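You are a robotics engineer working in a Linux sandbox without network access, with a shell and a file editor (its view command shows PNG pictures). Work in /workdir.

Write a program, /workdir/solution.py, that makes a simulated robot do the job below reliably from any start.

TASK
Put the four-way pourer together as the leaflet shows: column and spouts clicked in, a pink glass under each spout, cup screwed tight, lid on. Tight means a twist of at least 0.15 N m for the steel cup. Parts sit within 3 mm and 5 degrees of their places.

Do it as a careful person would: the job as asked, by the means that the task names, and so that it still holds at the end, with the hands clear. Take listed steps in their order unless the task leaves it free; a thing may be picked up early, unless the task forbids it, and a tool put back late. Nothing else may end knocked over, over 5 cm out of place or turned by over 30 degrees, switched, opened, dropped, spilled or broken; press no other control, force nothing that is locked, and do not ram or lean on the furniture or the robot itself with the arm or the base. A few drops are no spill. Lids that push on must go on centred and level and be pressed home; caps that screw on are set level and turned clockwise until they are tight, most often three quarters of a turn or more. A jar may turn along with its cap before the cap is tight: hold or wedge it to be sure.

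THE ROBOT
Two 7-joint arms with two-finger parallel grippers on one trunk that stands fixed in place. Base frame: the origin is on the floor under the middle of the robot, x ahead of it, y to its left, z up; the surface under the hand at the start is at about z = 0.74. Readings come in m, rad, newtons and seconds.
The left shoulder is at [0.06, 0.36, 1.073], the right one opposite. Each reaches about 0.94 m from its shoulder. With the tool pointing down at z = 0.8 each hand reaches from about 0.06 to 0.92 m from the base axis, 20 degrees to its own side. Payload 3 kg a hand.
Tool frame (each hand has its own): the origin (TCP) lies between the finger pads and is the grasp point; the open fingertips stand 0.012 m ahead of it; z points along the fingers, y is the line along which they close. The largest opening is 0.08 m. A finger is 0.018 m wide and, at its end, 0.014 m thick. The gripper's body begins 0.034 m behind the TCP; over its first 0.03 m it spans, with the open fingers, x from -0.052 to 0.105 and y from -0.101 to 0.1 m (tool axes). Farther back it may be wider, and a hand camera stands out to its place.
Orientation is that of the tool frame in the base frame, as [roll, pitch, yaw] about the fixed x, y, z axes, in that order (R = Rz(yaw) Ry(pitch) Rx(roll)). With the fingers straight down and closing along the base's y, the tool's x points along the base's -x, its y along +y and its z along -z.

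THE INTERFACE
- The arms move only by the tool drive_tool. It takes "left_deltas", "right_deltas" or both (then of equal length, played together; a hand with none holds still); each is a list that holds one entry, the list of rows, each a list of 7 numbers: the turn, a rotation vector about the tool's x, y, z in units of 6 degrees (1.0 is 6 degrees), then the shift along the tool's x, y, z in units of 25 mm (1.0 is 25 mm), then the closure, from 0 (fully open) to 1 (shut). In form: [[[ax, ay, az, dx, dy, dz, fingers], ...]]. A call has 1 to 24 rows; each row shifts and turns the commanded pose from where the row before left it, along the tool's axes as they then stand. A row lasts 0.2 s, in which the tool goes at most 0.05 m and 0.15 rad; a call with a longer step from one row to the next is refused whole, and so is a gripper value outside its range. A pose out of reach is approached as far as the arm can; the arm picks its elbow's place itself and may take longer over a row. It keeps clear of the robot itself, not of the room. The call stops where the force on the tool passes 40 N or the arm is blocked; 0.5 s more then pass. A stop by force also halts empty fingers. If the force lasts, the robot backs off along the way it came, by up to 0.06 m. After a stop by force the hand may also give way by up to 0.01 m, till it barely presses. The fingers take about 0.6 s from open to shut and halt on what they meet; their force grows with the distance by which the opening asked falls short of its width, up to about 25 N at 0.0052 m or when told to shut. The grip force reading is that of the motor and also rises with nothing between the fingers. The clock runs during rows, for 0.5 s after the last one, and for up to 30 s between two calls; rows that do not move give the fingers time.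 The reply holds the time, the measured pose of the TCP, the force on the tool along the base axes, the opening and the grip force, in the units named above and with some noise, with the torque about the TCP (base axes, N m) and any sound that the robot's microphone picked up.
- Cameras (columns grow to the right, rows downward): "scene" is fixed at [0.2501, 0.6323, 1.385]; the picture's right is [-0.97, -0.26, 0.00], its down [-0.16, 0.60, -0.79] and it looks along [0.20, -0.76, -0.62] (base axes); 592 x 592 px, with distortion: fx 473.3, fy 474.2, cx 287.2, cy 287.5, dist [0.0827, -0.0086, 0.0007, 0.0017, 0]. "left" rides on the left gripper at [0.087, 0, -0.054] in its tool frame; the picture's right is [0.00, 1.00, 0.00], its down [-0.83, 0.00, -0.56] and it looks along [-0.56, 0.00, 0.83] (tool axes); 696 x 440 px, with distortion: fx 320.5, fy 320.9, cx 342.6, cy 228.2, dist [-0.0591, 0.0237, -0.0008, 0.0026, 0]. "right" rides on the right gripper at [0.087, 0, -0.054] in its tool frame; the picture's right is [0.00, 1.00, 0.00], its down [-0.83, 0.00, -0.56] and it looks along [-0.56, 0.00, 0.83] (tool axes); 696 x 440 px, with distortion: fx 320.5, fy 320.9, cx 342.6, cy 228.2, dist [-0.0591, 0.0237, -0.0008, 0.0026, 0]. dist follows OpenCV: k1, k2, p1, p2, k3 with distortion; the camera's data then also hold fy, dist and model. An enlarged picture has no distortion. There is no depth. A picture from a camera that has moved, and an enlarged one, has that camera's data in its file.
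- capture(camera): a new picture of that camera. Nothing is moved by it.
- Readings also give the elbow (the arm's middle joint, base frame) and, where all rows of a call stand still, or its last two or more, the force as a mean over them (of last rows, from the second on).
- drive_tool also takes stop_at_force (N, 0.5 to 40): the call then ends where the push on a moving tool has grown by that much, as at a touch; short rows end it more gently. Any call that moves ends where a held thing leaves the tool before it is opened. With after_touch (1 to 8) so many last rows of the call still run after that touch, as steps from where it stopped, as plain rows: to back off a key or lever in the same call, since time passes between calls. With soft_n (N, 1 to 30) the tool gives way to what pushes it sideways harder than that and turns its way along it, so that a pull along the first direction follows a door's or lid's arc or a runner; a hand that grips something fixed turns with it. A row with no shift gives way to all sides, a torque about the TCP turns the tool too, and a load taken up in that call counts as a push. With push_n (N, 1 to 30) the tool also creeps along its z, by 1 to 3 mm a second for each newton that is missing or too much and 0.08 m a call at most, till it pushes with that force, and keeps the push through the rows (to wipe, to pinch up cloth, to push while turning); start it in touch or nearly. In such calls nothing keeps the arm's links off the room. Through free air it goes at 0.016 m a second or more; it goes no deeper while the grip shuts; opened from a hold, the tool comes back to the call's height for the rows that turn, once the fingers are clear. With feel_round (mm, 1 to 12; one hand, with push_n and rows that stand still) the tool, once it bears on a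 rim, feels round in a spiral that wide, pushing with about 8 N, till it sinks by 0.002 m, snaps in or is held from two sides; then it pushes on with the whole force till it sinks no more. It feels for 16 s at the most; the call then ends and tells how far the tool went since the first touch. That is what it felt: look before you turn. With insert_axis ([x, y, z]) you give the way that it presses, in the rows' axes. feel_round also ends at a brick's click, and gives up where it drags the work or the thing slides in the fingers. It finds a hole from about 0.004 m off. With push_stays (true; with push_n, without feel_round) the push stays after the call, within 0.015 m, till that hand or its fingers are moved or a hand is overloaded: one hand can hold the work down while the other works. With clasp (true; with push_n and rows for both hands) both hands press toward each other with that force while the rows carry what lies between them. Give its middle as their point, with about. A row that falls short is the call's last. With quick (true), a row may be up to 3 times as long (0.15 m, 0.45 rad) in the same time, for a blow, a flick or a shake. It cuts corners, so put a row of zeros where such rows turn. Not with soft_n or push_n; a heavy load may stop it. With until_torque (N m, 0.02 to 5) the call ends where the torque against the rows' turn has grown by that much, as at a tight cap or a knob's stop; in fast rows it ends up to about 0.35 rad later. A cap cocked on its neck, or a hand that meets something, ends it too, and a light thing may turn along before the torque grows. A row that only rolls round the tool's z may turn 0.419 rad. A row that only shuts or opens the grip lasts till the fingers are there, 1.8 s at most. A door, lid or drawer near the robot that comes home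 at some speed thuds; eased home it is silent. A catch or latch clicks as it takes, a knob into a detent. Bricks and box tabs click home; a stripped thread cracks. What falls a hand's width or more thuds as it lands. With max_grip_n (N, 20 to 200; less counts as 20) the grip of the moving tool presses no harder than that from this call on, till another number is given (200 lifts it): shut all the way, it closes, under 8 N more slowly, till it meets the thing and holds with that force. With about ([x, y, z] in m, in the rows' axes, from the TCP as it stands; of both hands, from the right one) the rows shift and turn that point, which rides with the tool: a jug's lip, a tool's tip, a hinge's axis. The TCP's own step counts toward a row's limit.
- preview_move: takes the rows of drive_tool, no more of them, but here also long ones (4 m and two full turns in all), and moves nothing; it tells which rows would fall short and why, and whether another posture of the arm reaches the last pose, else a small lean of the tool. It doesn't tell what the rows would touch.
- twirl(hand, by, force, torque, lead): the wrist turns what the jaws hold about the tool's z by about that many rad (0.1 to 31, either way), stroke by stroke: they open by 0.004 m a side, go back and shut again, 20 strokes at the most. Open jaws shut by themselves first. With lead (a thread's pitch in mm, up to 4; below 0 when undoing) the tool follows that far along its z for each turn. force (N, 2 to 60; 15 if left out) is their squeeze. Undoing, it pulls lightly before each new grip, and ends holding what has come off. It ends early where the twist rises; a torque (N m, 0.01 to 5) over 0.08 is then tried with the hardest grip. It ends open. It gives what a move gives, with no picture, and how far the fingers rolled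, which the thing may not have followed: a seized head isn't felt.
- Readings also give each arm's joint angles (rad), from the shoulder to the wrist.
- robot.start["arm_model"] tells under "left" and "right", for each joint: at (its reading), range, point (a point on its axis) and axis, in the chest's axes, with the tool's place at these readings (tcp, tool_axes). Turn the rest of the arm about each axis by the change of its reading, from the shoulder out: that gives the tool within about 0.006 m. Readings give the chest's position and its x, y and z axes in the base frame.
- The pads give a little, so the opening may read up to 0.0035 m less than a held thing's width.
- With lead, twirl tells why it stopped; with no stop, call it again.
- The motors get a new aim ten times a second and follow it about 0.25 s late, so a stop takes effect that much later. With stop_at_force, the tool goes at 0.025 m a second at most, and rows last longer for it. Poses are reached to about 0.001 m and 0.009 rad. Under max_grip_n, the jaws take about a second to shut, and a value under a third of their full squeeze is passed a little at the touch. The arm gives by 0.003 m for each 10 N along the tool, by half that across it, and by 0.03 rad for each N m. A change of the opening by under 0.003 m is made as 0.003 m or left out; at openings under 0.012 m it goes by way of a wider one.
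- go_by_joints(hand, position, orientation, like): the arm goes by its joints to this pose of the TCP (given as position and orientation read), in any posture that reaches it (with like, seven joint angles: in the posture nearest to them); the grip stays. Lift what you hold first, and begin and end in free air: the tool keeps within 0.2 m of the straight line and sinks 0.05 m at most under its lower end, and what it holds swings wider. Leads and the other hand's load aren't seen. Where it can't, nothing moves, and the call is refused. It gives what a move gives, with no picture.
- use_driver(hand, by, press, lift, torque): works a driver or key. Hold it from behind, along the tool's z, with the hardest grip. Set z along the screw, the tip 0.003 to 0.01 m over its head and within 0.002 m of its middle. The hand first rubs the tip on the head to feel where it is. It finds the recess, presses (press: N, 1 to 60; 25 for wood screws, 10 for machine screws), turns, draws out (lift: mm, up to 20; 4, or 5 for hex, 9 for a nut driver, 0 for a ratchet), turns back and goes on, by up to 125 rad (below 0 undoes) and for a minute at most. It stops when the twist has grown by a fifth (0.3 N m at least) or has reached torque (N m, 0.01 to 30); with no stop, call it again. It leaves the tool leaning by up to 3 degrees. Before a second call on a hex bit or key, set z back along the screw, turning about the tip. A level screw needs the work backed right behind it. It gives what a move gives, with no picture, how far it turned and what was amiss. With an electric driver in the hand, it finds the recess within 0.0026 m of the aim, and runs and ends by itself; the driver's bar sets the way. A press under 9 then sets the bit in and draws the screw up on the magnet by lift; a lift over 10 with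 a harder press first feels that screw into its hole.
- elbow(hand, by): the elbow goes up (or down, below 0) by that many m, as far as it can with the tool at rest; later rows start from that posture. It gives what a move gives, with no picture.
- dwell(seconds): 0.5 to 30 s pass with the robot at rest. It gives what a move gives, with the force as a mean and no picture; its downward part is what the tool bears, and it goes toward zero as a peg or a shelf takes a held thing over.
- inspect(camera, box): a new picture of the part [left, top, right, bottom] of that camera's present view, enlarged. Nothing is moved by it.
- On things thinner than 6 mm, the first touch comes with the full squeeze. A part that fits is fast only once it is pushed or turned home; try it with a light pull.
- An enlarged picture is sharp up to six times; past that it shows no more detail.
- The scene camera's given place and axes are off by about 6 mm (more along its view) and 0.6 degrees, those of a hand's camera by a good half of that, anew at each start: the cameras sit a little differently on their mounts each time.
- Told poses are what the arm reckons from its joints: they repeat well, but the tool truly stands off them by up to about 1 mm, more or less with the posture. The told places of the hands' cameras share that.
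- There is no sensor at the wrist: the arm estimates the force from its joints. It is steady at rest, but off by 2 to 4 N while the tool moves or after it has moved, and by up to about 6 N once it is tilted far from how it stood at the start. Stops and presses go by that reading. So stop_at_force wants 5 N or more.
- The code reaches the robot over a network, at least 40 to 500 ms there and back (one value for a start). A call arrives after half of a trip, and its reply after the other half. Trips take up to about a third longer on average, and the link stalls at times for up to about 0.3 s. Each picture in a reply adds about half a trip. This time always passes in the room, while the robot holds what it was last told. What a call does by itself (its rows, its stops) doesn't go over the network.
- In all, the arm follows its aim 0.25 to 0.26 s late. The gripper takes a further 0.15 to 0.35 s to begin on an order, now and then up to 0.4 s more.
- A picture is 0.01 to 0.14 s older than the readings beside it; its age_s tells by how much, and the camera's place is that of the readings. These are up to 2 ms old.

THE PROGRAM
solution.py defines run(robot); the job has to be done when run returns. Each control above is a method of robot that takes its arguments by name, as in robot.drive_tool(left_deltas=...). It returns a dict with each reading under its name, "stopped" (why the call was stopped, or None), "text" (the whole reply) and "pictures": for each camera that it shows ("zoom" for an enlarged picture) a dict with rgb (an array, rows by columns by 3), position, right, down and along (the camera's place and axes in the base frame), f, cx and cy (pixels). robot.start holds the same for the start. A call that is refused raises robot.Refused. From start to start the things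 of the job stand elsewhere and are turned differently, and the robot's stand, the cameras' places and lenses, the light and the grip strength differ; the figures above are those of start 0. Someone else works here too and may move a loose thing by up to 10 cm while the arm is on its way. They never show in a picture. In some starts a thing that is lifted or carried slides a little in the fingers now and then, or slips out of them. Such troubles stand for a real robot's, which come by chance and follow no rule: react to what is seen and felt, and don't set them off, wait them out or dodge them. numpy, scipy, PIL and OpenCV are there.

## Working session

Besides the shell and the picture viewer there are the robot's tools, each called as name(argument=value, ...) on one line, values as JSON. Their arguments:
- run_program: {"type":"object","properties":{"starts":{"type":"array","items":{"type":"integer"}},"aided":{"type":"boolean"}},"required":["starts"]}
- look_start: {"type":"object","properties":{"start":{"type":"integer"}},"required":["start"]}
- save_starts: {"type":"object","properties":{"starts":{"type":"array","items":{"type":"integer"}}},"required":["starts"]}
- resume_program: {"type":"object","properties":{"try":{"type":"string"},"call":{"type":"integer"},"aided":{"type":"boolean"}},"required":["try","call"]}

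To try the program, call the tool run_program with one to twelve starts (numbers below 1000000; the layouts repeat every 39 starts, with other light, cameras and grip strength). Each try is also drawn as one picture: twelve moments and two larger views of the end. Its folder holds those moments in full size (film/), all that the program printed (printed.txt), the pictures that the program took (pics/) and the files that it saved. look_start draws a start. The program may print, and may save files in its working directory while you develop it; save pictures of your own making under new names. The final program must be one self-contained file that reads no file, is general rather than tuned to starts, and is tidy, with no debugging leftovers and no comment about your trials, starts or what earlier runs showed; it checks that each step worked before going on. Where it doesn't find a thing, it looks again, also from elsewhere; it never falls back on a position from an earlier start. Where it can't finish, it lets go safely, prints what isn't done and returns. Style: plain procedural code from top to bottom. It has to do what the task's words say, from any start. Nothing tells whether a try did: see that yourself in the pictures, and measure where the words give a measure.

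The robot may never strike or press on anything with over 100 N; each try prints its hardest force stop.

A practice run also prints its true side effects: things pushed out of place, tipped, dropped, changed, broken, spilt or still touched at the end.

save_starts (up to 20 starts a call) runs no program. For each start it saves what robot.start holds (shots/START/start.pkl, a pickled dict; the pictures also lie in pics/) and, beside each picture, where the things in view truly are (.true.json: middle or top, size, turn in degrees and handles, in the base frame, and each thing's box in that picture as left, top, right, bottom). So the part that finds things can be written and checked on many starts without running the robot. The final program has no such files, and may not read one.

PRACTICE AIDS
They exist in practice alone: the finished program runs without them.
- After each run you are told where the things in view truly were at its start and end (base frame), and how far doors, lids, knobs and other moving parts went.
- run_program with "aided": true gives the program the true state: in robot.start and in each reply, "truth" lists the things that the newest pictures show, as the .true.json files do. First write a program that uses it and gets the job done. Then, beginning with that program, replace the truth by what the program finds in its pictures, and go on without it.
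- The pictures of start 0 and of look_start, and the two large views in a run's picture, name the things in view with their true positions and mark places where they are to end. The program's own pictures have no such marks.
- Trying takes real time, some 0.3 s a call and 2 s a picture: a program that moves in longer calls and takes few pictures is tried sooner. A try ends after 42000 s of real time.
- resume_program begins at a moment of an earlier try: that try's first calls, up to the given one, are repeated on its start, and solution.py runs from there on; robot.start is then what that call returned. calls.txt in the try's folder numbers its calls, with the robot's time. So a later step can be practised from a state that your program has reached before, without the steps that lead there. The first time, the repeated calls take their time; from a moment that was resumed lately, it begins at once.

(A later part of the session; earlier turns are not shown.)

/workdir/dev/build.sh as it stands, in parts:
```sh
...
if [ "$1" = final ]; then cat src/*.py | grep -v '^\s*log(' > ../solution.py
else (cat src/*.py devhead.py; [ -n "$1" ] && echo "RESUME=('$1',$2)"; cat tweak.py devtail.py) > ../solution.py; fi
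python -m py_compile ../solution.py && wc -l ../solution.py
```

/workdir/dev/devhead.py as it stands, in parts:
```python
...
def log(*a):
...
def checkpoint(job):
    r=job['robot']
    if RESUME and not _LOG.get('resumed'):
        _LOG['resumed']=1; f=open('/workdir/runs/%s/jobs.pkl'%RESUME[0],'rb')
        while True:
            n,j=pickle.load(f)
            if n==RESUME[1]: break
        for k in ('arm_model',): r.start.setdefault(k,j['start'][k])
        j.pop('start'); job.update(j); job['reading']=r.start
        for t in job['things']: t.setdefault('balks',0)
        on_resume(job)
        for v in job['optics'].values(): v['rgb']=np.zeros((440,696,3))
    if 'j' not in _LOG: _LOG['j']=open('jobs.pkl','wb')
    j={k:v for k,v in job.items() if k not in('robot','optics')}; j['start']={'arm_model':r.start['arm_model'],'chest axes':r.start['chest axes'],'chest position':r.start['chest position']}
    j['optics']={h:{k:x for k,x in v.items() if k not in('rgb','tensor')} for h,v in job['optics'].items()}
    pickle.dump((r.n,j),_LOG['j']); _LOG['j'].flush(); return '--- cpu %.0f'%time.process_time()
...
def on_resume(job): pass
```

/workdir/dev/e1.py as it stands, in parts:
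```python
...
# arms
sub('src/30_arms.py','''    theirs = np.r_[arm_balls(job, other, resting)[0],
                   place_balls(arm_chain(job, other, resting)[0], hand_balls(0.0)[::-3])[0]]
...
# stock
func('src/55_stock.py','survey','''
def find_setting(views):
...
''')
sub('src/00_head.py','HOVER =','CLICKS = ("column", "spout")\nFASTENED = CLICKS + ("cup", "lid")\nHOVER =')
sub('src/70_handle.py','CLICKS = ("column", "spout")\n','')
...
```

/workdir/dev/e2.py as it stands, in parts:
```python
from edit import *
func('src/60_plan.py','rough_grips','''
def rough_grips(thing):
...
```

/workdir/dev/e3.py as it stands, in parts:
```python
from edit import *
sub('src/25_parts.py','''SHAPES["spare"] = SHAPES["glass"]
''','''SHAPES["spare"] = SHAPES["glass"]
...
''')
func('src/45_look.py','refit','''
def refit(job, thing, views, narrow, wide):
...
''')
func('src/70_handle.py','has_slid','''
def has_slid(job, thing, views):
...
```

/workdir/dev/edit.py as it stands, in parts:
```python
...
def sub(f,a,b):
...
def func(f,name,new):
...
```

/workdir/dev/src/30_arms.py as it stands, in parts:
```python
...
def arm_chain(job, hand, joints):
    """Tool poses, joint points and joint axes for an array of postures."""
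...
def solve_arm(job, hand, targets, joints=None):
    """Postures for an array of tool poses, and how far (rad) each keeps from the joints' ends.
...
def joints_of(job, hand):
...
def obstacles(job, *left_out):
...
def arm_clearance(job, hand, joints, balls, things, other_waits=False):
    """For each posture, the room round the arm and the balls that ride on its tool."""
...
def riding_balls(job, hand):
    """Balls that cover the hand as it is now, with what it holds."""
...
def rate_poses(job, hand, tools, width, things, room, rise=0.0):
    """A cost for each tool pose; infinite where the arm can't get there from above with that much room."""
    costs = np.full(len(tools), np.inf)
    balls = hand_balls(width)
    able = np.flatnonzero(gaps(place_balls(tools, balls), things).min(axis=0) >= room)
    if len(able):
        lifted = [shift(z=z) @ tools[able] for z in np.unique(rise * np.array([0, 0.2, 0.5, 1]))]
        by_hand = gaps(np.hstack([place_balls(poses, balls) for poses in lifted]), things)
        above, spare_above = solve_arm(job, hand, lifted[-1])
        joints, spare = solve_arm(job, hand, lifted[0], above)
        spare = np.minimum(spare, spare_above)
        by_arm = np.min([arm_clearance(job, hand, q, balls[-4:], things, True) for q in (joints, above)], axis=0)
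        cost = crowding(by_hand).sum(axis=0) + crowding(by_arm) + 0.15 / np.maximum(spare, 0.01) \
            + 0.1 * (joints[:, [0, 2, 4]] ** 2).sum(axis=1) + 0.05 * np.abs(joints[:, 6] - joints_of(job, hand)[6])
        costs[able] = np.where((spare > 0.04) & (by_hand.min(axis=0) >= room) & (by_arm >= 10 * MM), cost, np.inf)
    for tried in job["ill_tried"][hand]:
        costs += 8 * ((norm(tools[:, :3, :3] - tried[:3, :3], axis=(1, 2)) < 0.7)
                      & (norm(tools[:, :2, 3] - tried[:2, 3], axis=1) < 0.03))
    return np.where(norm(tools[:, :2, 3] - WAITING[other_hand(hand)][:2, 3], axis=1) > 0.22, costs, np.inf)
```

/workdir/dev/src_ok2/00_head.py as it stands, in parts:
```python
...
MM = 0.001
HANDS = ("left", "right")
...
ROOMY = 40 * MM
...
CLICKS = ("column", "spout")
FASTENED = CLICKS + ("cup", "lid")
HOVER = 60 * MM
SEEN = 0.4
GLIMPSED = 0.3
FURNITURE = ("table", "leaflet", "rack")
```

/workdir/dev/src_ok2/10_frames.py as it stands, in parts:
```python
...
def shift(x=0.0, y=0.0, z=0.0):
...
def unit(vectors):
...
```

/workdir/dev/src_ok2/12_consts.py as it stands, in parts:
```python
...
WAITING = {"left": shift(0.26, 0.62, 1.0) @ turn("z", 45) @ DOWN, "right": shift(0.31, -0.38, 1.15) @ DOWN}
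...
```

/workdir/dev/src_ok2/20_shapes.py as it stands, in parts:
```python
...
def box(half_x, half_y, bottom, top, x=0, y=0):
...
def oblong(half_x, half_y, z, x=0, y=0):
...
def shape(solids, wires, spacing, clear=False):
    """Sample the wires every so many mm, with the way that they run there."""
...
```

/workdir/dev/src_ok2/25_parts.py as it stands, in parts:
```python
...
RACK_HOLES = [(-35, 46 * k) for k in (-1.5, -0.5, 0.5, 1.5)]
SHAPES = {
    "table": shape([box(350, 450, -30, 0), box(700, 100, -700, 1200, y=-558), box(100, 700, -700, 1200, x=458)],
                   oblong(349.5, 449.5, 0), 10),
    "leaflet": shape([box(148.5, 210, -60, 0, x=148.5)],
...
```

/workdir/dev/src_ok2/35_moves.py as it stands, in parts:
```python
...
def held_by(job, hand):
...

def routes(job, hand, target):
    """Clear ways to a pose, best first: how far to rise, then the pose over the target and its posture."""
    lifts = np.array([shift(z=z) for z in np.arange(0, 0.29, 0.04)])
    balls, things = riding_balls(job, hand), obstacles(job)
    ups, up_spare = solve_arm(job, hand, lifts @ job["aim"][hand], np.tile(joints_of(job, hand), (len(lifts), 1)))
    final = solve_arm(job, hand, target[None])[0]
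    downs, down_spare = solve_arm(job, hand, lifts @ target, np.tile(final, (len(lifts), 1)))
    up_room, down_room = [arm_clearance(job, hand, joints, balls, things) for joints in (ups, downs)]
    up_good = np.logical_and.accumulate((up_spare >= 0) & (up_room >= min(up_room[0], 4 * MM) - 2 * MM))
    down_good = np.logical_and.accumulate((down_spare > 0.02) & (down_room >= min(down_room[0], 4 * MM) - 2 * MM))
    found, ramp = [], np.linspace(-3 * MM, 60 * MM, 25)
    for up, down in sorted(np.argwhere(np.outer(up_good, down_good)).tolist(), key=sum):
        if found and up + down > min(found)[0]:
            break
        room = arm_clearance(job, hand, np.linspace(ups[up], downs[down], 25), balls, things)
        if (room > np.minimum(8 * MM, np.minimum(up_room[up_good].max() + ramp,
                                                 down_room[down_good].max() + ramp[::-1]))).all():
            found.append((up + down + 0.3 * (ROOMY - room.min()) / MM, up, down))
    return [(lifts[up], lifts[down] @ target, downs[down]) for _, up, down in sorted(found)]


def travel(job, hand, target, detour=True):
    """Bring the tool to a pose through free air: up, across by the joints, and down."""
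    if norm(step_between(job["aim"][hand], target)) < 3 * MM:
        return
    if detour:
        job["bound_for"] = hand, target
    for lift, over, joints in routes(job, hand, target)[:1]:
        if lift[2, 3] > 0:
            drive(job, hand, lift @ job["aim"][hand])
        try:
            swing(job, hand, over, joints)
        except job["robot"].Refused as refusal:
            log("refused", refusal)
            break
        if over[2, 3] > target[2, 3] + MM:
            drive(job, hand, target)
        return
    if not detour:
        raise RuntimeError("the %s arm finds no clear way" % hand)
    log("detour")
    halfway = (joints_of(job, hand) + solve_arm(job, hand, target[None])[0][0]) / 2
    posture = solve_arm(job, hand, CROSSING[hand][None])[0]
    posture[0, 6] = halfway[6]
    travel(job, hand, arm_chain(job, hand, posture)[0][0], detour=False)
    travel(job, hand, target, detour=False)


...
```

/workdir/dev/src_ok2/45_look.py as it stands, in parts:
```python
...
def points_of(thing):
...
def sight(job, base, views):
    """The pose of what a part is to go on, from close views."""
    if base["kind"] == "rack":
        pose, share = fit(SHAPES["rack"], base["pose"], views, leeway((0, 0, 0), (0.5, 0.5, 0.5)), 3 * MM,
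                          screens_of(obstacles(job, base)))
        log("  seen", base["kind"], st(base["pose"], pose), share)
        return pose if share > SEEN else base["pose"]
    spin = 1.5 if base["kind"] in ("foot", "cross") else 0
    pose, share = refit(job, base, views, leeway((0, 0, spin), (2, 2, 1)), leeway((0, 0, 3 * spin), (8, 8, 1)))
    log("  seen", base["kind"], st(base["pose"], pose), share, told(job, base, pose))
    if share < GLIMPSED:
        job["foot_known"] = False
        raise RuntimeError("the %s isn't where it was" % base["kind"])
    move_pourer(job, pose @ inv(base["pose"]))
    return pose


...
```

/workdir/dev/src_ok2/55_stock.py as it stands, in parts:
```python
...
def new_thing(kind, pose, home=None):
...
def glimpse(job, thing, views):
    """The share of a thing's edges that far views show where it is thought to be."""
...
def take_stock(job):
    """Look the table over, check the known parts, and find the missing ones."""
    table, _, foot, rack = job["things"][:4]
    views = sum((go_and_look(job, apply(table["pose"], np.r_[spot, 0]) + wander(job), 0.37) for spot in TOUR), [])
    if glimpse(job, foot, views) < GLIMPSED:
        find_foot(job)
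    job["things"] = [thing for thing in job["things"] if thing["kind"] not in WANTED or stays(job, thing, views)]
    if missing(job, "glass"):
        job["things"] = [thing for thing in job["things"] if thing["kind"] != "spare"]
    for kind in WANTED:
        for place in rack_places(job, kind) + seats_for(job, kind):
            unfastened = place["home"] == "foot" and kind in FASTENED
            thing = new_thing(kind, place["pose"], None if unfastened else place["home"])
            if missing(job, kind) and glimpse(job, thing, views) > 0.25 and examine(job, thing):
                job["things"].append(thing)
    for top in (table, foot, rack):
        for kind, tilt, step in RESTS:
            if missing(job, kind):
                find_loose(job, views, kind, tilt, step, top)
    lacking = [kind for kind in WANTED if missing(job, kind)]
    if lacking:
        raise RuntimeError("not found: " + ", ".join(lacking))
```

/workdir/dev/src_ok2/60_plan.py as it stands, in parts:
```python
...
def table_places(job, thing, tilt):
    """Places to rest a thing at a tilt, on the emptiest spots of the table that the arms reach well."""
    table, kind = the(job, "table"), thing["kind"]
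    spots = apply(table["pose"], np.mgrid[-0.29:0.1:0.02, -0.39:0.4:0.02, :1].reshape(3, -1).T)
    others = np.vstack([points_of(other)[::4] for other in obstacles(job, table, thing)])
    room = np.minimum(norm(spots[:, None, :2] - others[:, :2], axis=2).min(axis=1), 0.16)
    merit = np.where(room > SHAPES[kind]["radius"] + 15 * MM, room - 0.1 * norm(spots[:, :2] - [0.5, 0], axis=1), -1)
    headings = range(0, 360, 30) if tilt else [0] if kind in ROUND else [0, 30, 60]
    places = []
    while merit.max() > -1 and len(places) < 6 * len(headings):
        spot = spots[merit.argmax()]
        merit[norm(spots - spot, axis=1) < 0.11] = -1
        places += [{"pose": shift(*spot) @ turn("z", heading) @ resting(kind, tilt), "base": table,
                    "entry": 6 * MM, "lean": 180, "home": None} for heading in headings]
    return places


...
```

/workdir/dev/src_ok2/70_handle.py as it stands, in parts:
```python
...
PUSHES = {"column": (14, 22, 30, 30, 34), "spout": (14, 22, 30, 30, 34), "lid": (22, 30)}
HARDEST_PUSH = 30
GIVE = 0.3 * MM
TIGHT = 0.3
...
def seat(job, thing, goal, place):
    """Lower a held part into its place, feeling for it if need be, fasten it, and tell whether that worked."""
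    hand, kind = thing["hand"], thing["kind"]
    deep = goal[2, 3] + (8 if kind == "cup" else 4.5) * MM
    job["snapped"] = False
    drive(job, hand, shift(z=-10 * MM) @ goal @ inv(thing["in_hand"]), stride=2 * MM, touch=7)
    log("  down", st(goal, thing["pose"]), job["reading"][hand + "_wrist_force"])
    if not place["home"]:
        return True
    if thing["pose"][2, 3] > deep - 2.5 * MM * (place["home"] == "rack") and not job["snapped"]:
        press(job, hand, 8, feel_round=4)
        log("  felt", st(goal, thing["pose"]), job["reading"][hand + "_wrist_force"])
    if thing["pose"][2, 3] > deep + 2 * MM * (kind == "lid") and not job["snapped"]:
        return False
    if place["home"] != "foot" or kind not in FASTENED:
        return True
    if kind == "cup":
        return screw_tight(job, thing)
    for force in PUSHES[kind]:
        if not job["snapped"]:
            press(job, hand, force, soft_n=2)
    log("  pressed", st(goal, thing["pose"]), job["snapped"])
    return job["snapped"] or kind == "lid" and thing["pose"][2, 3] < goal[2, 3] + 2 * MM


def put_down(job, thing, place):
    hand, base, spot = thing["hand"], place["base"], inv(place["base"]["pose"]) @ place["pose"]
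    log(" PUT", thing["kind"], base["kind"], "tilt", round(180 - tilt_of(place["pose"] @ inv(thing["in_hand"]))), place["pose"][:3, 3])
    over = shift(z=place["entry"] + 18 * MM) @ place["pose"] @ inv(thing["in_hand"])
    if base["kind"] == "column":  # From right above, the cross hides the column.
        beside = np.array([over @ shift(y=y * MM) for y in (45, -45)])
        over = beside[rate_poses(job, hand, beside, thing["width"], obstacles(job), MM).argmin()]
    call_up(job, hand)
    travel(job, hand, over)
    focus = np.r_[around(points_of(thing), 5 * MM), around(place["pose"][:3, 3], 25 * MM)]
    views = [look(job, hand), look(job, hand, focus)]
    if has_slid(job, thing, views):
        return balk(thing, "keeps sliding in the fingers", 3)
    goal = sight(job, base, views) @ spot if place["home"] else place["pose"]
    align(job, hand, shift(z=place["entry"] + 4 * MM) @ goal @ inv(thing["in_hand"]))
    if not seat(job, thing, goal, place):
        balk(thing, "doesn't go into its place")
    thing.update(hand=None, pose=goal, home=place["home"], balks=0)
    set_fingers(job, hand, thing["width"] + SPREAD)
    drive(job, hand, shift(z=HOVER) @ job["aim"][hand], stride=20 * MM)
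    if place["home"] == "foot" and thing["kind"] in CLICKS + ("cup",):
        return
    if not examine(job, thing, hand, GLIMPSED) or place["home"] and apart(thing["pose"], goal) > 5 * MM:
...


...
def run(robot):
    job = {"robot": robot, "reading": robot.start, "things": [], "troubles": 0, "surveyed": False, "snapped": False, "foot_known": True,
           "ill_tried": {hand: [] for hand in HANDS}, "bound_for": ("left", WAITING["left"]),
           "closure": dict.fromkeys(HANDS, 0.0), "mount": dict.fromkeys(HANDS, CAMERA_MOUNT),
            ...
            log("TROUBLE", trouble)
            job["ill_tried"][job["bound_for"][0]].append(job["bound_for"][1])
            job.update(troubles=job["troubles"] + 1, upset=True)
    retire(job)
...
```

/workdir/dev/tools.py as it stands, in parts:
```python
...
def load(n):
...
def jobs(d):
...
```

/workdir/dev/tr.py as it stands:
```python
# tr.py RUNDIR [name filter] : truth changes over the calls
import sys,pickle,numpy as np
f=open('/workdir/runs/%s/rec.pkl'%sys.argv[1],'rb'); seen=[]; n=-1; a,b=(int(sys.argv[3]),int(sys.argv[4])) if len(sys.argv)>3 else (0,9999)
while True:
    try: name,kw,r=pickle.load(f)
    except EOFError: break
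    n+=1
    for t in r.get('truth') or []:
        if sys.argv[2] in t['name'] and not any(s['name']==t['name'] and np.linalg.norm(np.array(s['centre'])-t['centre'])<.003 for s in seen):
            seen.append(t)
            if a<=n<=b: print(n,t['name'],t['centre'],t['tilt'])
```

```bash
cd /workdir/dev; export OMP_NUM_THREADS=1; python calls.py 017_start0 165 168 | sed -E 's/ +/ /g'; python - <<'EOF'
exec(open('tools.py').read())
C=load((17,0))[1]; job=jobs('/workdir/runs/017_start0')[0][1]
print(C[167][1]); h='right'
q0=np.array(C[166][2][h+'_joint angles']); T=arm_chain(job,h,np.linspace(q0,C[167][1]['like'],6))[0]; print(T[:,:3,3]); print(C[167][2]['stopped'], C[166][2]['left_position'])
EOF
```

```text
165 248.5 go_by l [ 330. 419.9 1150. ] z [ 0. -0. -1.] x [-1. 0. -0.] q [-0.1 -0.93 -0.09 2.64 -0.07 1.43 -0.14] F [ 1.5 -0.4 1. ] w80.1 
166 249.7 drive r [ 621.8 -270. 846.4] z [-0.62 -0.37 -0.69] x [-0.6 -0.36 0.72] q [ 0.18 0.85 0.08 1.38 -0.27 1.7 -0.21] F [-0.8 0. -2.5] w17.6 
167 252.7 go_by r [528.9 -69. 950.9] z [-0.02 0.03 -1. ] x [ 0.33 -0.94 -0.04] q [ 0.2 0.18 0.35 2.19 -0.03 0.79 -1.34] F [ 0. -0.7 1.1] w0.0 stopped (right hand): thud like [ 0.29 0.37 0.5 1.7 0.37 1.69 -2.39]
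168 253.9 drive r [529.3 -69.9 950.5] z [-0.02 0.03 -1. ] x [ 0.33 -0.94 -0.04] q [ 0.2 0.18 0.35 2.19 -0.03 0.79 -1.34] F [ 0.4 -1.4 -0.3] w12.0 
{'hand': 'right', 'position': [0.3855541390554579, 0.06364220560237549, 1.0560533015507376], 'orientation': [3.1309651320484564, 0.7852248838291005, -0.004337304347509674], 'like': [0.29363761119514686, 0.36856958344595453, 0.49756341794363945, 1.698726447620386, 0.36503960036624095, 1.692000455321943, -2.391542425036482]}
[[ 0.62 -0.27  0.85]
 [ 0.6  -0.19  0.88]
 [ 0.56 -0.11  0.92]
 [ 0.51 -0.04  0.97]
 [ 0.45  0.01  1.01]
 [ 0.39  0.06  1.06]]
stopped (right hand): the held thing left the tool; the commanded pose is now the measured one [0.3301, 0.4199, 1.1499]
```

```bash
cd /workdir/dev; export OMP_NUM_THREADS=1; cat > t44.py <<'EOF'
exec(open('tools.py').read())
rows=[]
for d in sorted(glob.glob('/workdir/runs/02[1368]_*')):
    J=jobs(d); job=J[0][1]; cps=[n for n,_ in J]; f=open(d+'/rec.pkl','rb'); last=None;i=-1; tl=0; mine=[]
    while True:
        try: n,kw,r=pickle.load(f)
        except EOFError: break
        i+=1
        if n=='go_by_joints' and prev not in('inspect','capture') and i-1 not in cps and not r['stopped']:
            h=kw['hand']; q0=np.array(last[h+'_joint angles']); q1=np.array(r[h+'_joint angles']); T=arm_chain(job,h,np.linspace(q0,q1,41))[0]; p=T[:,:3,3]
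            u=unit(p[-1]-p[0]); s=np.clip((p-p[0])@u,0,norm(p[-1]-p[0])); dev=norm(p-p[0]-s[:,None]*u,axis=1).max()
            mine.append([int(d.split('start')[1]),i,r['time']-tl,np.abs(q1-q0).max(),norm(np.diff(p,axis=0),axis=1).sum(),dev,h=='left',*q0,*q1,p[0,2],p[-1,2]])
        if 'left_position' in r: last=r
        tl=r.get('time',tl); prev=n
    M=np.array(mine); e=M[:,2]-1.37*M[:,3]; M[:,2]=e-np.percentile(e[M[:,3]>.5],20); rows.append(M)
R=np.vstack(rows); R=R[R[:,3]>.4]; print(len(R),np.percentile(R[:,2],[50,75,90,95,99]))
for r in R[np.argsort(-R[:,2])][:22]: print(r[:2].astype(int),r[2:7],r[7:14],r[14:21],r[21:])
for a,b in ((0,.1),(.1,.15),(.15,.2),(.2,.22),(.22,.24),(.24,.3),(.3,1)):
    k=(R[:,5]>a)&(R[:,5]<=b)
    if k.any(): print(a,k.sum(),np.percentile(R[k,2],[0,25,50,75,100]))
EOF
python t44.py | sed -E 's/ +/ /g'
```

```text
1644 [0.13 0.41 0.76 0.95 1.16]
[ 2 166] [3.02 1.91 0.41 0.03 0. ] [ 0.14 0.2 0.15 2.93 2.31 1.03 -0.01] [ 0.2 0.22 0.75 2.15 0.4 0.44 -0.99] [0.81 1.02]
[ 23 100] [2.32 1.48 0.99 0.25 1. ] [-0.54 -0.65 -0.4 2.84 -0.3 0.94 0.1 ] [ 0.61 0.6 0.43 2.08 -1.78 0.79 -0.79] [1. 0.82]
[ 26 223] [2.04 2.06 0.35 0.06 1. ] [-0.13 0.22 -0.09 2.88 2.12 1.05 0.06] [ 0.22 -0.41 0.15 2.41 0.06 1.13 -1.14] [0.81 1.1 ]
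[ 2 105] [1.92 3.52 0.26 0.08 1. ] [0.17 0.43 0.18 2.18 1.78 0.45 0.74] [ 0.15 0.47 0.3 2.05 0.2 1.36 -2.78] [0.85 0.86]
[ 13 272] [1.46 1.43 0.3 0.02 1. ] [-0.18 0.48 -0.06 2.18 1.07 1.29 0.46] [ 0.23 -0.41 0.15 2.42 0.07 1.13 -0.96] [0.85 1.1 ]
[ 28 369] [1.44 1.42 1.01 0.25 1. ] [-0.53 -0.65 -0.41 2.84 -0.3 0.94 0.1 ] [ 0.84 0.76 0.48 1.89 -1.58 1.35 -0.6 ] [1. 0.82]
[ 6 350] [1.42 1.32 0.77 0.16 1. ] [-0.53 -0.65 -0.4 2.84 -0.3 0.94 0.1 ] [ 0.18 0.67 0.17 1.81 -0.17 0.67 -1.08] [1. 0.82]
[ 24 183] [1.41 3.04 0.24 0.04 1. ] [-0.16 1.09 0.09 1.09 0.55 1.51 -2.39] [0. 0.26 0. 2.39 1.13 0.89 0.65] [0.81 0.86]
[ 11 151] [1.38 1.6 0.26 0.01 1. ] [ 0.2 -0.41 0.18 2.42 0.08 1.13 -1.29] [-0.08 0.07 -0.06 2.78 1.28 1.11 0.31] [1.1 0.86]
[ 13 182] [1.25 1.5 0.81 0.18 1. ] [-0.54 -0.65 -0.4 2.84 -0.3 0.94 0.1 ] [0.18 0.85 0.18 1.33 0.44 1.48 0.75] [1. 0.87]
[ 25 254] [1.22 1.7 0.8 0.2 0. ] [-0.04 -1.02 -0.02 2.68 -0.02 1.49 -0.06] [ 0.58 0.68 0.34 1.84 -1.66 0.75 -0.97] [1.15 0.84]
[ 26 203] [1.2 2.16 0.24 0.04 1. ] [ 0.11 0.89 0.23 1.43 0.21 1.23 -2.43] [ 0.46 0.61 0.3 1.66 -0.51 1.93 -0.27] [0.81 0.94]
[ 25 307] [1.19 1.07 0.64 0.13 1. ] [-0.53 -0.65 -0.41 2.83 -0.3 0.94 0.1 ] [0.17 0.38 0.22 1.76 0.14 1.57 0.35] [1. 0.99]
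[ 28 289] [1.18 1.09 0.91 0.22 1. ] [-0.54 -0.65 -0.4 2.84 -0.29 0.94 0.1 ] [ 0.49 0.44 0.44 2.13 -0.34 0.62 1.01] [1. 0.86]
[ 0 160] [1.18 1.25 0.76 0.18 1. ] [-0.34 -0.95 -0.37 2.6 -0.3 1.46 0.16] [ 0.64 0.3 0.63 2.54 -1.43 1.26 -0.37] [1.15 0.86]
[ 0 229] [1.18 2.56 0.2 0.02 1. ] [ 0.16 0.49 0.32 2.23 1.03 0.39 -2.1 ] [0.07 0.07 0.08 2.63 1.13 1.2 0.46] [0.81 0.9 ]
[ 7 511] [1.17 1.39 0.74 0.16 1. ] [-0.54 -0.65 -0.4 2.83 -0.3 0.94 0.1 ] [ 0.14 0.74 0.06 1.66 -0.06 0.74 0.46] [1. 0.82]
[ 13 359] [1.15 1.29 0.71 0.15 1. ] [-0.54 -0.65 -0.4 2.84 -0.3 0.94 0.1 ] [ 0.16 0.63 0.1 1.87 -0.1 0.65 0.36] [1. 0.82]
[23 52] [1.15 1.17 0.69 0.14 1. ] [-0.55 -0.65 -0.39 2.84 -0.29 0.94 0.1 ] [0.25 0.39 0.21 1.67 0.18 1.63 0.43] [1. 1.01]
[ 26 311] [1.14 1.19 0.64 0.12 1. ] [-0.53 -0.65 -0.4 2.84 -0.3 0.94 0.1 ] [ 0.13 0.53 0.06 2.04 -0.06 0.56 0.36] [1. 0.82]
[ 11 284] [1.13 1.05 0.57 0.1 1. ] [-0.53 -0.65 -0.41 2.84 -0.3 0.94 0.1 ] [ 0.09 0.39 0.1 2.3 -0.09 0.45 0.25] [1. 0.82]
[ 4 68] [1.13 1.38 0.59 0.11 1. ] [-0.34 -0.95 -0.37 2.6 -0.3 1.47 0.17] [0.15 0.43 0.1 1.72 0.1 1.56 0.23] [1.15 0.97]
0 1296 [-0.17 0.01 0.1 0.32 3.02]
0.1 229 [-0.09 0.07 0.35 0.54 1.19]
0.15 77 [-0.13 0.17 0.46 0.56 1.42]
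0.2 15 [0.09 0.49 0.57 0.83 1.18]
0.22 15 [-0.07 0.3 0.47 0.67 1.07]
0.24 12 [0.27 0.44 0.56 0.75 2.32]
```

```bash
cd /workdir/dev; export OMP_NUM_THREADS=1; : > tweak.py; cat > e.py <<'EOF'
from edit import *
func('src/35_moves.py','routes','''
def routes(job, hand, target):
    """Clear ways to a pose, best first: how far to rise, then the pose over the target and its posture.

    By the joints the tool may sag, so an empty hand crosses well above the tallest part if it can.
    """
    rises = np.arange(0, 0.29, 0.04)
    lifts = np.array([shift(z=z) for z in rises])
    balls, things = riding_balls(job, hand), obstacles(job)
    ups, up_spare = solve_arm(job, hand, lifts @ job["aim"][hand], np.tile(joints_of(job, hand), (len(lifts), 1)))
    final = solve_arm(job, hand, target[None])[0]
    downs, down_spare = solve_arm(job, hand, lifts @ target, np.tile(final, (len(lifts), 1)))
    up_room, down_room = [arm_clearance(job, hand, joints, balls, things) for joints in (ups, downs)]
    up_good = np.logical_and.accumulate((up_spare >= 0) & (up_room >= min(up_room[0], 4 * MM) - 2 * MM))
    down_good = np.logical_and.accumulate((down_spare > 0.02) & (down_room >= min(down_room[0], 4 * MM) - 2 * MM))
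    tops = [points_of(thing)[:, 2].max() for thing in things if thing["kind"] not in FURNITURE]
    cruise = max(tops) + SAG if tops and not held_by(job, hand) else 0
    efforts = np.add.outer(*[25 * rises + 50 * np.maximum(cruise - end[2, 3] - rises, 0)
                             for end in (job["aim"][hand], target)])
    found, ramp = [], np.linspace(-3 * MM, 60 * MM, 25)
    for up, down in sorted(np.argwhere(np.outer(up_good, down_good)).tolist(), key=lambda pair: efforts[tuple(pair)]):
        if found and efforts[up, down] > min(found)[0]:
            break
        room = arm_clearance(job, hand, np.linspace(ups[up], downs[down], 25), balls, things)
        if (room > np.minimum(8 * MM, np.minimum(up_room[up_good].max() + ramp,
                                                 down_room[down_good].max() + ramp[::-1]))).all():
            found.append((efforts[up, down] + 0.3 * (ROOMY - room.min()) / MM, up, down))
    return [(lifts[up], lifts[down] @ target, downs[down]) for _, up, down in sorted(found)]
''')
sub('src/00_head.py','HOVER = 60 * MM\n','HOVER = 60 * MM\nSAG = 65 * MM\n')
sub('src/25_parts.py','''    "table": shape([box(350, 450, -30, 0), box(700, 100, -700, 1200, y=-558), box(100, 700, -700, 1200, x=458)],
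                   oblong(349.5, 449.5, 0), 10),''','''    "table": shape([box(350, 450, -30, 0), NEAR_SIDE] + WALLS, oblong(349.5, 449.5, 0), 10),''')
sub('src/25_parts.py','SHAPES = {\n','NEAR_SIDE = box(100, 450, -30, 7, x=-450)\nWALLS = [box(700, 100, -700, 1200, y=-558), box(100, 700, -700, 1200, x=458)]\nSHAPES = {\n')
sub('src/60_plan.py','np.mgrid[-0.29:0.1:0.02, -0.39:0.4:0.02, :1]','np.mgrid[-0.25:0.1:0.02, -0.39:0.36:0.02, :1]')
sub('src/30_arms.py','''    for tried in job["ill_tried"][hand]:
        costs += 8 * ((norm(tools[:, :3, :3] - tried[:3, :3], axis=(1, 2)) < 0.7)
                      & (norm''','''    for tried in job["ill_tried"]:
        costs += 12 * ((norm(tools[:, :3, :3] - tried[:3, :3], axis=(1, 2)) < 0.7)
                       & (norm''')
sub('src/35_moves.py','job["bound_for"] = hand, target','job["bound_for"] = target')
sub('src/70_handle.py','''"ill_tried": {hand: [] for hand in HANDS}, "bound_for": ("left", WAITING["left"]),''','''"ill_tried": [], "bound_for": np.eye(4),''')
sub('src/70_handle.py','''job["ill_tried"][job["bound_for"][0]].append(job["bound_for"][1])''','''job["ill_tried"].append(job["bound_for"])''')
sub('devhead.py',"        on_resume(job)\n","        if isinstance(job['ill_tried'],dict): job['ill_tried']=[]; job['bound_for']=np.eye(4)\n        on_resume(job)\n")
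EOF
python e.py; ./build.sh
nohup sh -c 'for s in 1 2 3; do python t20.py $s "range(39)"; done' > /tmp/plan.txt 2>&1 &
python tr.py 026_start27 cup 385 540 | awk 'NR%6==1' | tr '\n' ';'; ./L 026_start23 'PUT|inhand|seen|down|felt|force|> |TROU|refit' 150 | awk -F'[[ ]' '$2>365 && $2<405'
```

```text
1661 ../solution.py
386 steel cup [0.634, -0.034, 0.983] 0;[372 646] PUT spout cross tilt 20 [0.58 -0.12 0.84]
[377 651] refit spout 0.424 [0.01 -0.03 0. 0.34 -0.22 -2.38] 0.472
[377 651] inhand [0.01 -0.46 -0.01 0.65 -0.2 1.02] 0.424 ERR [0.4 -1.3 2.7] tilt 1/0
[377 651] seen cross [0. 0. -0.16 0.44 -0.03 0.03] 0.788 ERR [0.7 0.4 -0.] tilt 0/0
[379 656] > drive_tool stopped in row 12: TOUCH
[379 656] down [0.06 -0.01 0.04 -0.43 -0.41 4.55] [-0.3, 0.1, 0.7]
[380 662] > drive_tool the right went: [-0.0002, -0.0016, 0.0003] | stopped in row 14: it sank and bears again, or is held from two sides
[380 662] force [-0.8, 1.1, -0.6]
[381 663] felt [0.7 -0.16 0.45 -0.03 -1.51 4.64] [-0.9, 1.0, -0.8]
[381 663] TROUBLE the spout doesn't go into its place
[383 667] PUT spout cross tilt 21 [0.64 -0.18 0.84]
[388 672] refit spout 0.424 [0.08 -2.09 -0. 2.47 -0.18 -2.99] 0.497
[388 672] inhand [-0.03 -2.4 0.02 -1.16 -0.15 -0.19] 0.424 ERR [-1.2 -0.6 3.3] tilt 2/2
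[388 672] seen cross [0. 0. -0.02 -0.66 -0.33 -0.2] 0.799 ERR [0.1 0. -0.2] tilt 0/0
[390 677] > drive_tool stopped in row 12: TOUCH
[390 677] down [0.11 -0.11 0.19 -0.57 0.29 5.02] [-1.5, 0.6, -0.1]
[391 683] > drive_tool the right went: [-0.0013, -0.0017, 0.0003] | stopped in row 14: it sank and bears again, or is held from two sides
[391 683] force [0.9, 1.0, 0.5]
[392 684] felt [0.59 -0.51 -0.13 -1.32 -0.5 5.22] [0.5, 0.4, 0.5]
[392 684] TROUBLE the spout doesn't go into its place
[394 688] PUT spout rack tilt 23 [0.43 0.11 0.75]
[399 694] inhand [-0. -0.3 0. -0.28 0.1 -0.19] 0.386 ERR [-0.2 -1.2 3.7] tilt 0/1
[399 694] seen rack [0. 0. 0. 0.43 0.22 -0.51] 0.687
[401 698] > drive_tool stopped in row 13: TOUCH
[401 698] down [-0.22 -0.05 0.12 -0.3 -0.25 3.33] [-0.6, -0.3, -0.1]
[402 705] > drive_tool the right went: [0.0009, -0.003, 0.0003] | stopped in row 14: it sank and bears again, or is held from two sides
[402 705] force [0.4, 0.6, -0.3]
[403 705] felt [0.7 -0.05 0.12 0.5 -2.66 3.72] [-0.4, 1.0, -1.2]
```

```bash
cd /workdir/dev; python tr.py 026_start27 cup 380 540 | tr '\n' ';'; ./L 026_start27 'PICK|examine|propped|TROU|search|glimpse cup|> ' 170 | awk -F'[[ ]' '$2>385 && $2<540'
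```

```text
386 steel cup [0.634, -0.034, 0.983] 0;387 steel cup [0.633, -0.034, 0.902] 0;537 steel cup [0.632, -0.034, 0.95] 0;539 steel cup [0.632, -0.034, 0.99] 0;540 steel cup [0.632, -0.03, 0.968] 0;[391 728] > drive_tool stopped in row 3: the held thing left the tool
[391 728] TROUBLE the cup slipped out of the fingers
[412 765] search foot 0 [67, 37, 27]
[412 765] glimpse cup None 0.393
[414 767] examine cup [0.63 -0.03 0.91] [0. 0. 0.56 0.25 0.16 0.] [0.48] ERR [0.3 -0.4 -3.7] tilt 0/0 
[414 767] PICK cup right 3.508 lean 0 tilt 0 0.056 [0.63 -0.03 0.91] to cross
[418 773] examine cup [0.63 -0.03 0.91] [0. 0. -1.34 -0.83 2.42 0.] [0.34] ERR [-0.5 2. -3.7] tilt 0/0 
[418 773] TROUBLE the cup isn't where it was
[441 816] examine glass [0.69 -0.04 0.79] [0. 0. 0.98 0.21 -0.15 0.] [0.7] ERR [0.9 -0.4 1.] tilt 0/0 
[441 816] glimpse cup None 0.738
[444 821] examine cup [0.63 -0.03 0.91] [0. 0. 1.54 -0.87 -0.2 0.] [0.44] ERR [-0.8 -0.8 -3.7] tilt 0/0 
[444 821] PICK cup right 3.483 lean 0 tilt 0 0.056 [0.63 -0.03 0.91] to cross
[448 827] examine cup [0.63 -0.03 0.91] [0. 0. -0.41 -1.88 0.72 0.] [0.36] ERR [-2.7 -0.1 -3.7] tilt 0/0 
[448 827] TROUBLE the cup isn't where it was
[464 863] glimpse cup None 0.535
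[466 865] examine cup [0.63 -0.03 0.91] [0. 0. -0.13 -0.6 0.67 0.] [0.48] ERR [-0.6 0.1 -3.7] tilt 0/0 
[466 865] PICK cup left 3.572 lean 0 tilt 0 0.056 [0.63 -0.03 0.91] to cross
[471 877] examine cup [0.63 -0.03 0.91] [0. 0. 0.43 4.54 -4.18 0.] [0.42] ERR [4. -4.1 -3.7] tilt 0/0 
[471 877] PICK cup right 3.547 lean 0 tilt 0 0.056 [0.64 -0.04 0.91] to cross
[476 887] examine cup [0.64 -0.04 0.91] [0. 0. -0.21 -2.12 4.97 0.] [0.38] ERR [1.9 0.9 -3.7] tilt 0/0 
[476 887] TROUBLE the cup isn't where it was
[495 925] glimpse cup None 0.525
[498 929] examine cup [0.63 -0.03 0.91] [0. 0. -0.3 0.49 0.24 0.] [0.46] ERR [0.5 -0.3 -3.7] tilt 0/0 
[498 929] PICK cup left 3.572 lean 0 tilt 0 0.056 [0.63 -0.03 0.91] to cross
[502 938] examine cup [0.63 -0.03 0.91] [0. 0. 0.89 5.2 -1.08 0.] [0.37] ERR [5.7 -1.4 -3.7] tilt 0/0 
[502 938] TROUBLE the cup isn't where it was
[521 975] examine glass [0.69 -0.04 0.79] [0. 0. 0.6 -0.06 -0.2 0.] [0.7] ERR [0.9 -0.6 1.] tilt 0/0 
[521 975] glimpse cup None 0.58
[524 980] examine cup [0.63 -0.03 0.91] [0. 0. -0.06 0.25 0.14 0.] [0.46] ERR [0.3 -0.4 -3.7] tilt 0/0 
[524 980] PICK cup left 3.613 lean 0 tilt 0 0.056 [0.63 -0.03 0.91] to cross
[528 990] examine cup [0.63 -0.03 0.91] [0. 0. 1.04 -0.03 -5.75 0.] [0.43] ERR [0.3 -6.2 -3.7] tilt 0/0 
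[528 990] PICK cup left 3.563 lean 0 tilt 0 0.056 [0.63 -0.04 0.91] to cross
[533 996] examine cup [0.63 -0.04 0.91] [0. 0. -0.56 -2.11 0.69 0.] [0.43] ERR [-1.9 -5.5 -3.7] tilt 0/0 
```

```bash
cd /workdir/dev; python calls.py 026_start27 382 392 | sed -E 's/ +/ /g; s/ q \[[^]]*\]//'; ./L 026_start27 '.' 170 | awk -F'[[ ]' '$2>379 && $2<392';  ./L 026_start27 'glimpse foot|foot \[' | tr '\n' ' '
```

```text
382 714.1 go_by r [ 540.2 -413.1 813.4] z [ 0. 0. -1.] x [-0.73 0.68 0. ] F [-1.6 3. 3.2] w67.8 
383 716.2 drive r [ 540.6 -413.1 783.5] z [-0. -0. -1.] x [-0.73 0.68 0. ] F [-1.6 2.2 3. ] w67.8 
384 718.2 drive r [ 540.2 -413. 783. ] z [-0.01 0. -1. ] x [-0.73 0.68 0. ] F [-1.6 2.5 2.2] w55.9 
385 720.1 drive r [ 539.8 -412.7 832.8] z [-0.01 0. -1. ] x [-0.73 0.68 0. ] F [-2.2 0.3 0. ] w55.5 
386 723.2 go_by r [ 632.8 -34.3 1015.4] z [-0. -0. -1.] x [-0.75 -0.66 0. ] F [-2.7 1.3 -0.2] w55.5 
387 724.7 drive r [632. -34.2 934.4] z [-0. -0. -1.] x [-0.75 -0.66 0. ] F [-3.5 0.9 2.5] w55.5 
390 727.9 drive r [ 632.5 -33.6 1002.7] z [ 0. -0.01 -1. ] x [-0.75 -0.66 0. ] F [-1.5 1.2 2.9] w1.5 stopped in row 3 (righ 
391 729.4 drive l [ 260.1 620.2 1000.4] z [ 0. -0. -1.] x [-0.71 -0.71 0. ] F [-1.3 -0.9 1.7] w50.3 
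392 731.6 drive r [ 632. -32.3 1002.5] z [ 0. -0. -1.] x [-0.75 -0.66 0. ] F [-1.3 1.1 2.6] w12.0 
[381 711] examine cup [0.54 -0.41 0.79] [0. 0. 2.39 -0.56 0.51 0.] [0.77] ERR [-0.8 1.1 0.3] tilt 0/0 
[386 720] lifted 0.056 28.7
[386 720] PUT cup cross tilt 0 [0.63 -0.03 0.86]
[390 725] refit cup 0.155 [-0.23 -0.15 -0. 0.35 0.25 -24.15] 0.677
[390 725] inhand [0.27 0.04 0. -0.54 -0.03 24.15] 0.677 ERR [-0.7 0.1 0.6] tilt 0/0
[390 725] --- cpu 47
[390 725] PUT cup cross tilt 0 [0.63 -0.03 0.86]
[391 728] > drive_tool stopped in row 3: the held thing left the tool
[391 728] TROUBLE the cup slipped out of the fingers
[391 728] --- cpu 47
== 026_start27 [47 97] glimpse foot None 0.623 [86 163] seen foot [0. 0. -0.4 0.37 -0.18 0.96] 0.851 ERR [-0.4 0.1 0.7] tilt 0/0 [119 227] glimpse foot None 0.499 [288 536] seen foot [0. 0. 0.22 -0.21 -0.29 -0.46] 0.594 ERR [-0.6 -0.2 0.2] tilt 0/0 [307 565] seen foot [0. 0. 0.21 0.09 0.55 -0.73] 0.573 ERR [-0.5 0.3 -0.5] tilt 0/0 [328 602] seen foot [0. 0. -0.5 -1.36 -1.47 2.01] 0.434 ERR [-0.9 -0.1 1.5] tilt 0/0 [348 637] seen foot [0. 0. 0.48 0.53 0.51 -2.11] 0.341 ERR [-0.3 0.4 -0.6] tilt 0/0 [408 760] glimpse foot None 0.271 [412 765] foot [0. 0. 2.39 0.45 -0.98 0.] [438 812] glimpse foot None 0.5 [464 863] glimpse foot None 0.464 [495 925] glimpse foot None 0.451 [518 971] glimpse foot None 0.512 
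```

```bash
cd /workdir/dev; cat > stats.py <<'EOF'
import sys,glob,re,numpy as np,collections
np.set_printoptions(precision=2,suppress=True,linewidth=200)
S=collections.defaultdict(list)
for d in sum((glob.glob('/workdir/runs/%s*'%a) for a in sys.argv[1:]),[]):
    k=''
    for l in open(d+'/log.txt'):
        l=re.sub(r'[\[\]]',' ',l); w=l.split()
        if len(w)<4: continue
        if w[2]=='PUT': k=w[3]+'>'+w[4]
        if w[2]=='PICK': k=w[3]+' pick'
        e=list(map(float,w[w.index('ERR')+1:][:3])) if 'ERR' in w else [0,0,0]
        if w[2]=='seen': S['seen '+k].append([float(w[10])]+e)
        if w[2]=='inhand': S['inhand '+k].append([float(w[9])]+e)
        if w[2]=='down': S['down '+k].append([float(w[8])]+e)
        if w[2]=='examine' and k and float(w[13])>.15: S['exam '+k].append([float(w[13])]+e); k=''
for k in sorted(S):
    a=np.array(S[k]); print('%-22s'%k,len(a),np.percentile(a[:,0],[0,5,50,95,100]),*(['xy',np.percentile(np.hypot(a[:,1],a[:,2]),[50,95,100]),'z',np.percentile(a[:,3],[0,50,100])] if k[:4]!='down' else []))
EOF
python stats.py 021 023 026 028
```

```text
down column>foot       22 [ 0.6   1.24  1.69  2.44 19.1 ]
down cross>column      20 [-0.94 -0.82 -0.12  9.35 10.6 ]
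down cup>cross         20 [ 4.94  5.07  5.74 11.17 12.1 ]
down cup>table         25 [-0.3  -0.26  0.2   0.97  1.04]
down glass>foot        81 [-6.9  -0.8   0.25  0.95  7.94]
down lid>cup           20 [2.23 2.32 4.21 5.65 5.96]
down spout>cross       83 [ 0.73  1.16  2.14 19.63 21.52]
down spout>rack        91 [-1.44 -0.92 -0.03  5.92 18.71]
down spout>table       47 [-0.67 -0.49  0.    0.35  1.23]
exam column pick       22 [0.51 0.55 0.6  0.75 0.75] xy [0.57 1.25 1.68] z [0.  1.2 2. ]
exam cross pick        21 [0.41 0.5  0.74 0.8  0.82] xy [0.85 1.97 2.22] z [-0.8  0.3  1.1]
exam cross>column      21 [0.45 0.48 0.62 0.82 0.88] xy [0.73 1.5  2.46] z [-0.6  0.8  2.3]
exam cup pick          55 [0.34 0.38 0.65 0.81 0.83] xy [0.81 5.76 6.21] z [-3.7  0.2  1.1]
exam cup>cross         2 [0.48 0.5  0.71 0.92 0.94] xy [0.55 0.6  0.61] z [-3.7  -1.65  0.4 ]
exam cup>table         25 [0.47 0.51 0.64 0.91 0.95] xy [0.81 1.87 2.28] z [-0.8  0.4  1.1]
exam glass pick        84 [0.55 0.65 0.79 0.87 0.94] xy [1.   1.81 2.82] z [-0.8   0.35  1.1 ]
exam glass>foot        82 [0.53 0.59 0.72 0.84 0.88] xy [0.79 1.93 2.5 ] z [-1.2  0.1  1.7]
exam lid pick          20 [0.47 0.47 0.54 0.7  0.73] xy [0.57 1.49 2.09] z [-1.1  0.1  0.8]
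exam lid>cup           20 [0.49 0.5  0.55 0.66 0.66] xy [1.11 2.3  2.35] z [-1.3  0.2  1.5]
exam spout pick        449 [0.2  0.56 0.66 0.86 0.93] xy [  0.82  18.93 244.55] z [-15.4   0.4   1.3]
exam spout>rack        91 [0.48 0.54 0.7  0.89 0.91] xy [0.76 1.92 2.51] z [-0.6  0.5  2.1]
exam spout>table       48 [0.21 0.63 0.72 0.87 0.89] xy [  0.6    1.64 218.39] z [-2.7  0.5  1.3]
inhand column>foot     24 [0.58 0.59 0.77 0.84 0.85] xy [0.72 1.61 2.11] z [-1.1   0.65  2.6 ]
inhand cross>column    20 [0.47 0.47 0.55 0.62 0.65] xy [0.99 1.94 2.3 ] z [-0.8  0.6  2.1]
inhand cup>cross       22 [0.6  0.64 0.74 0.82 0.85] xy [0.6  1.13 1.4 ] z [-0.5  0.6  1.9]
inhand cup>table       25 [0.52 0.53 0.69 0.84 0.89] xy [0.81 1.48 1.71] z [-0.4  0.5  1.8]
inhand glass>foot      85 [0.41 0.49 0.64 0.88 0.97] xy [1.   2.28 9.91] z [-7.5  0.6  2.6]
inhand lid>cup         22 [0.44 0.45 0.54 0.6  0.6 ] xy [0.72 1.35 2.55] z [-2.3 -0.5  1.4]
inhand spout>cross     83 [0.42 0.49 0.6  0.67 0.68] xy [0.85 1.99 2.6 ] z [-0.9  0.7  3.3]
inhand spout>rack      92 [0.35 0.42 0.6  0.83 0.83] xy [0.94 1.72 2.44] z [-1.3   0.45  3.7 ]
inhand spout>table     47 [0.11 0.16 0.54 0.7  0.72] xy [0.78 7.18 9.91] z [-1.6  0.5  2.7]
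seen column>foot       22 [0.72 0.73 0.83 0.87 0.89] xy [0.69 1.14 1.2 ] z [-1.5  -0.15  1.5 ]
seen cross>column      20 [0.46 0.47 0.6  0.7  0.7 ] xy [0.73 1.42 1.44] z [-1.1   0.35  1.8 ]
seen cup>cross         20 [0.48 0.54 0.66 0.71 0.74] xy [0.76 1.32 1.36] z [-1.5  0.   1. ]
seen glass>foot        81 [0.33 0.36 0.5  0.65 0.67] xy [0.78 1.5  1.75] z [-1.2  0.1  1.7]
seen lid>cup           20 [0.66 0.68 0.77 0.79 0.79] xy [0.5  1.63 1.63] z [-1.1   0.45  1.8 ]
seen spout>cross       83 [0.49 0.55 0.65 0.78 0.8 ] xy [0.92 1.76 2.36] z [-1.6  0.   2.4]
seen spout>rack        91 [0.45 0.58 0.77 0.86 0.9 ] xy [0. 0. 0.] z [0. 0. 0.]
```

```bash
cd /workdir/dev; export OMP_NUM_THREADS=1; grep -c . /tmp/plan.txt; grep -E "Trouble|Not" /tmp/plan.txt | uniq -c | cut -c1-150; cat > e.py <<'EOF'
from edit import *
sub('src/70_handle.py','''    deep = goal[2, 3] + (8 if kind == "cup" else 4.5) * MM
''','''    entered = goal[2, 3] + ENTERED[kind] * MM
''')
sub('src/70_handle.py','''    if thing["pose"][2, 3] > deep - 2.5 * MM * (place["home"] == "rack") and not job["snapped"]:''','''    if thing["pose"][2, 3] > (goal[2, 3] + 2 * MM if place["home"] == "rack" else entered) and not job["snapped"]:''')
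sub('src/70_handle.py','''> deep + 2 * MM * (kind == "lid") and''','''> entered + 2 * MM * (kind == "lid") and''')
sub('src/70_handle.py','''HARDEST_PUSH = 30
''','''ENTERED = {"column": 10, "glass": 4.5, "cross": 5, "cup": 8, "spout": 8, "lid": 4.5}
HARDEST_PUSH = 30
''')
sub('src/55_stock.py','''            unfastened = place["home"] == "foot" and kind in FASTENED
            thing = new_thing(kind, place["pose"], None if unfastened else place["home"])
''','''            thing = new_thing(kind, place["pose"], place["home"])
            if place["home"] == "foot" and kind in FASTENED:
                thing = new_thing(kind, shift(z=FASTENED[kind] * MM) @ place["pose"])
''')
sub('src/00_head.py','''FASTENED = CLICKS + ("cup", "lid")''','''FASTENED = {"column": 1.7, "cup": 5.7, "spout": 2, "lid": 4}''')
sub('src/00_head.py','''GLIMPSED = 0.3
''','''GLIMPSED = 0.3
HINTED = 0.25
''')
sub('src/55_stock.py','glimpse(job, thing, views) > 0.25','glimpse(job, thing, views) > HINTED')
sub('src/55_stock.py','glimpse(job, foot, views) < GLIMPSED','glimpse(job, foot, views) < HINTED')
sub('src/45_look.py','''    if share < GLIMPSED:
        job["foot_known"]''','''    if share < HINTED:
        job["foot_known"]''')
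sub('src/70_handle.py','''shift(z=place["entry"] + 18 * MM)''','''shift(z=max(place["entry"], 19 * MM) + 18 * MM)''')
EOF
python e.py; ./build.sh
```

```text
24
1664 ../solution.py
```

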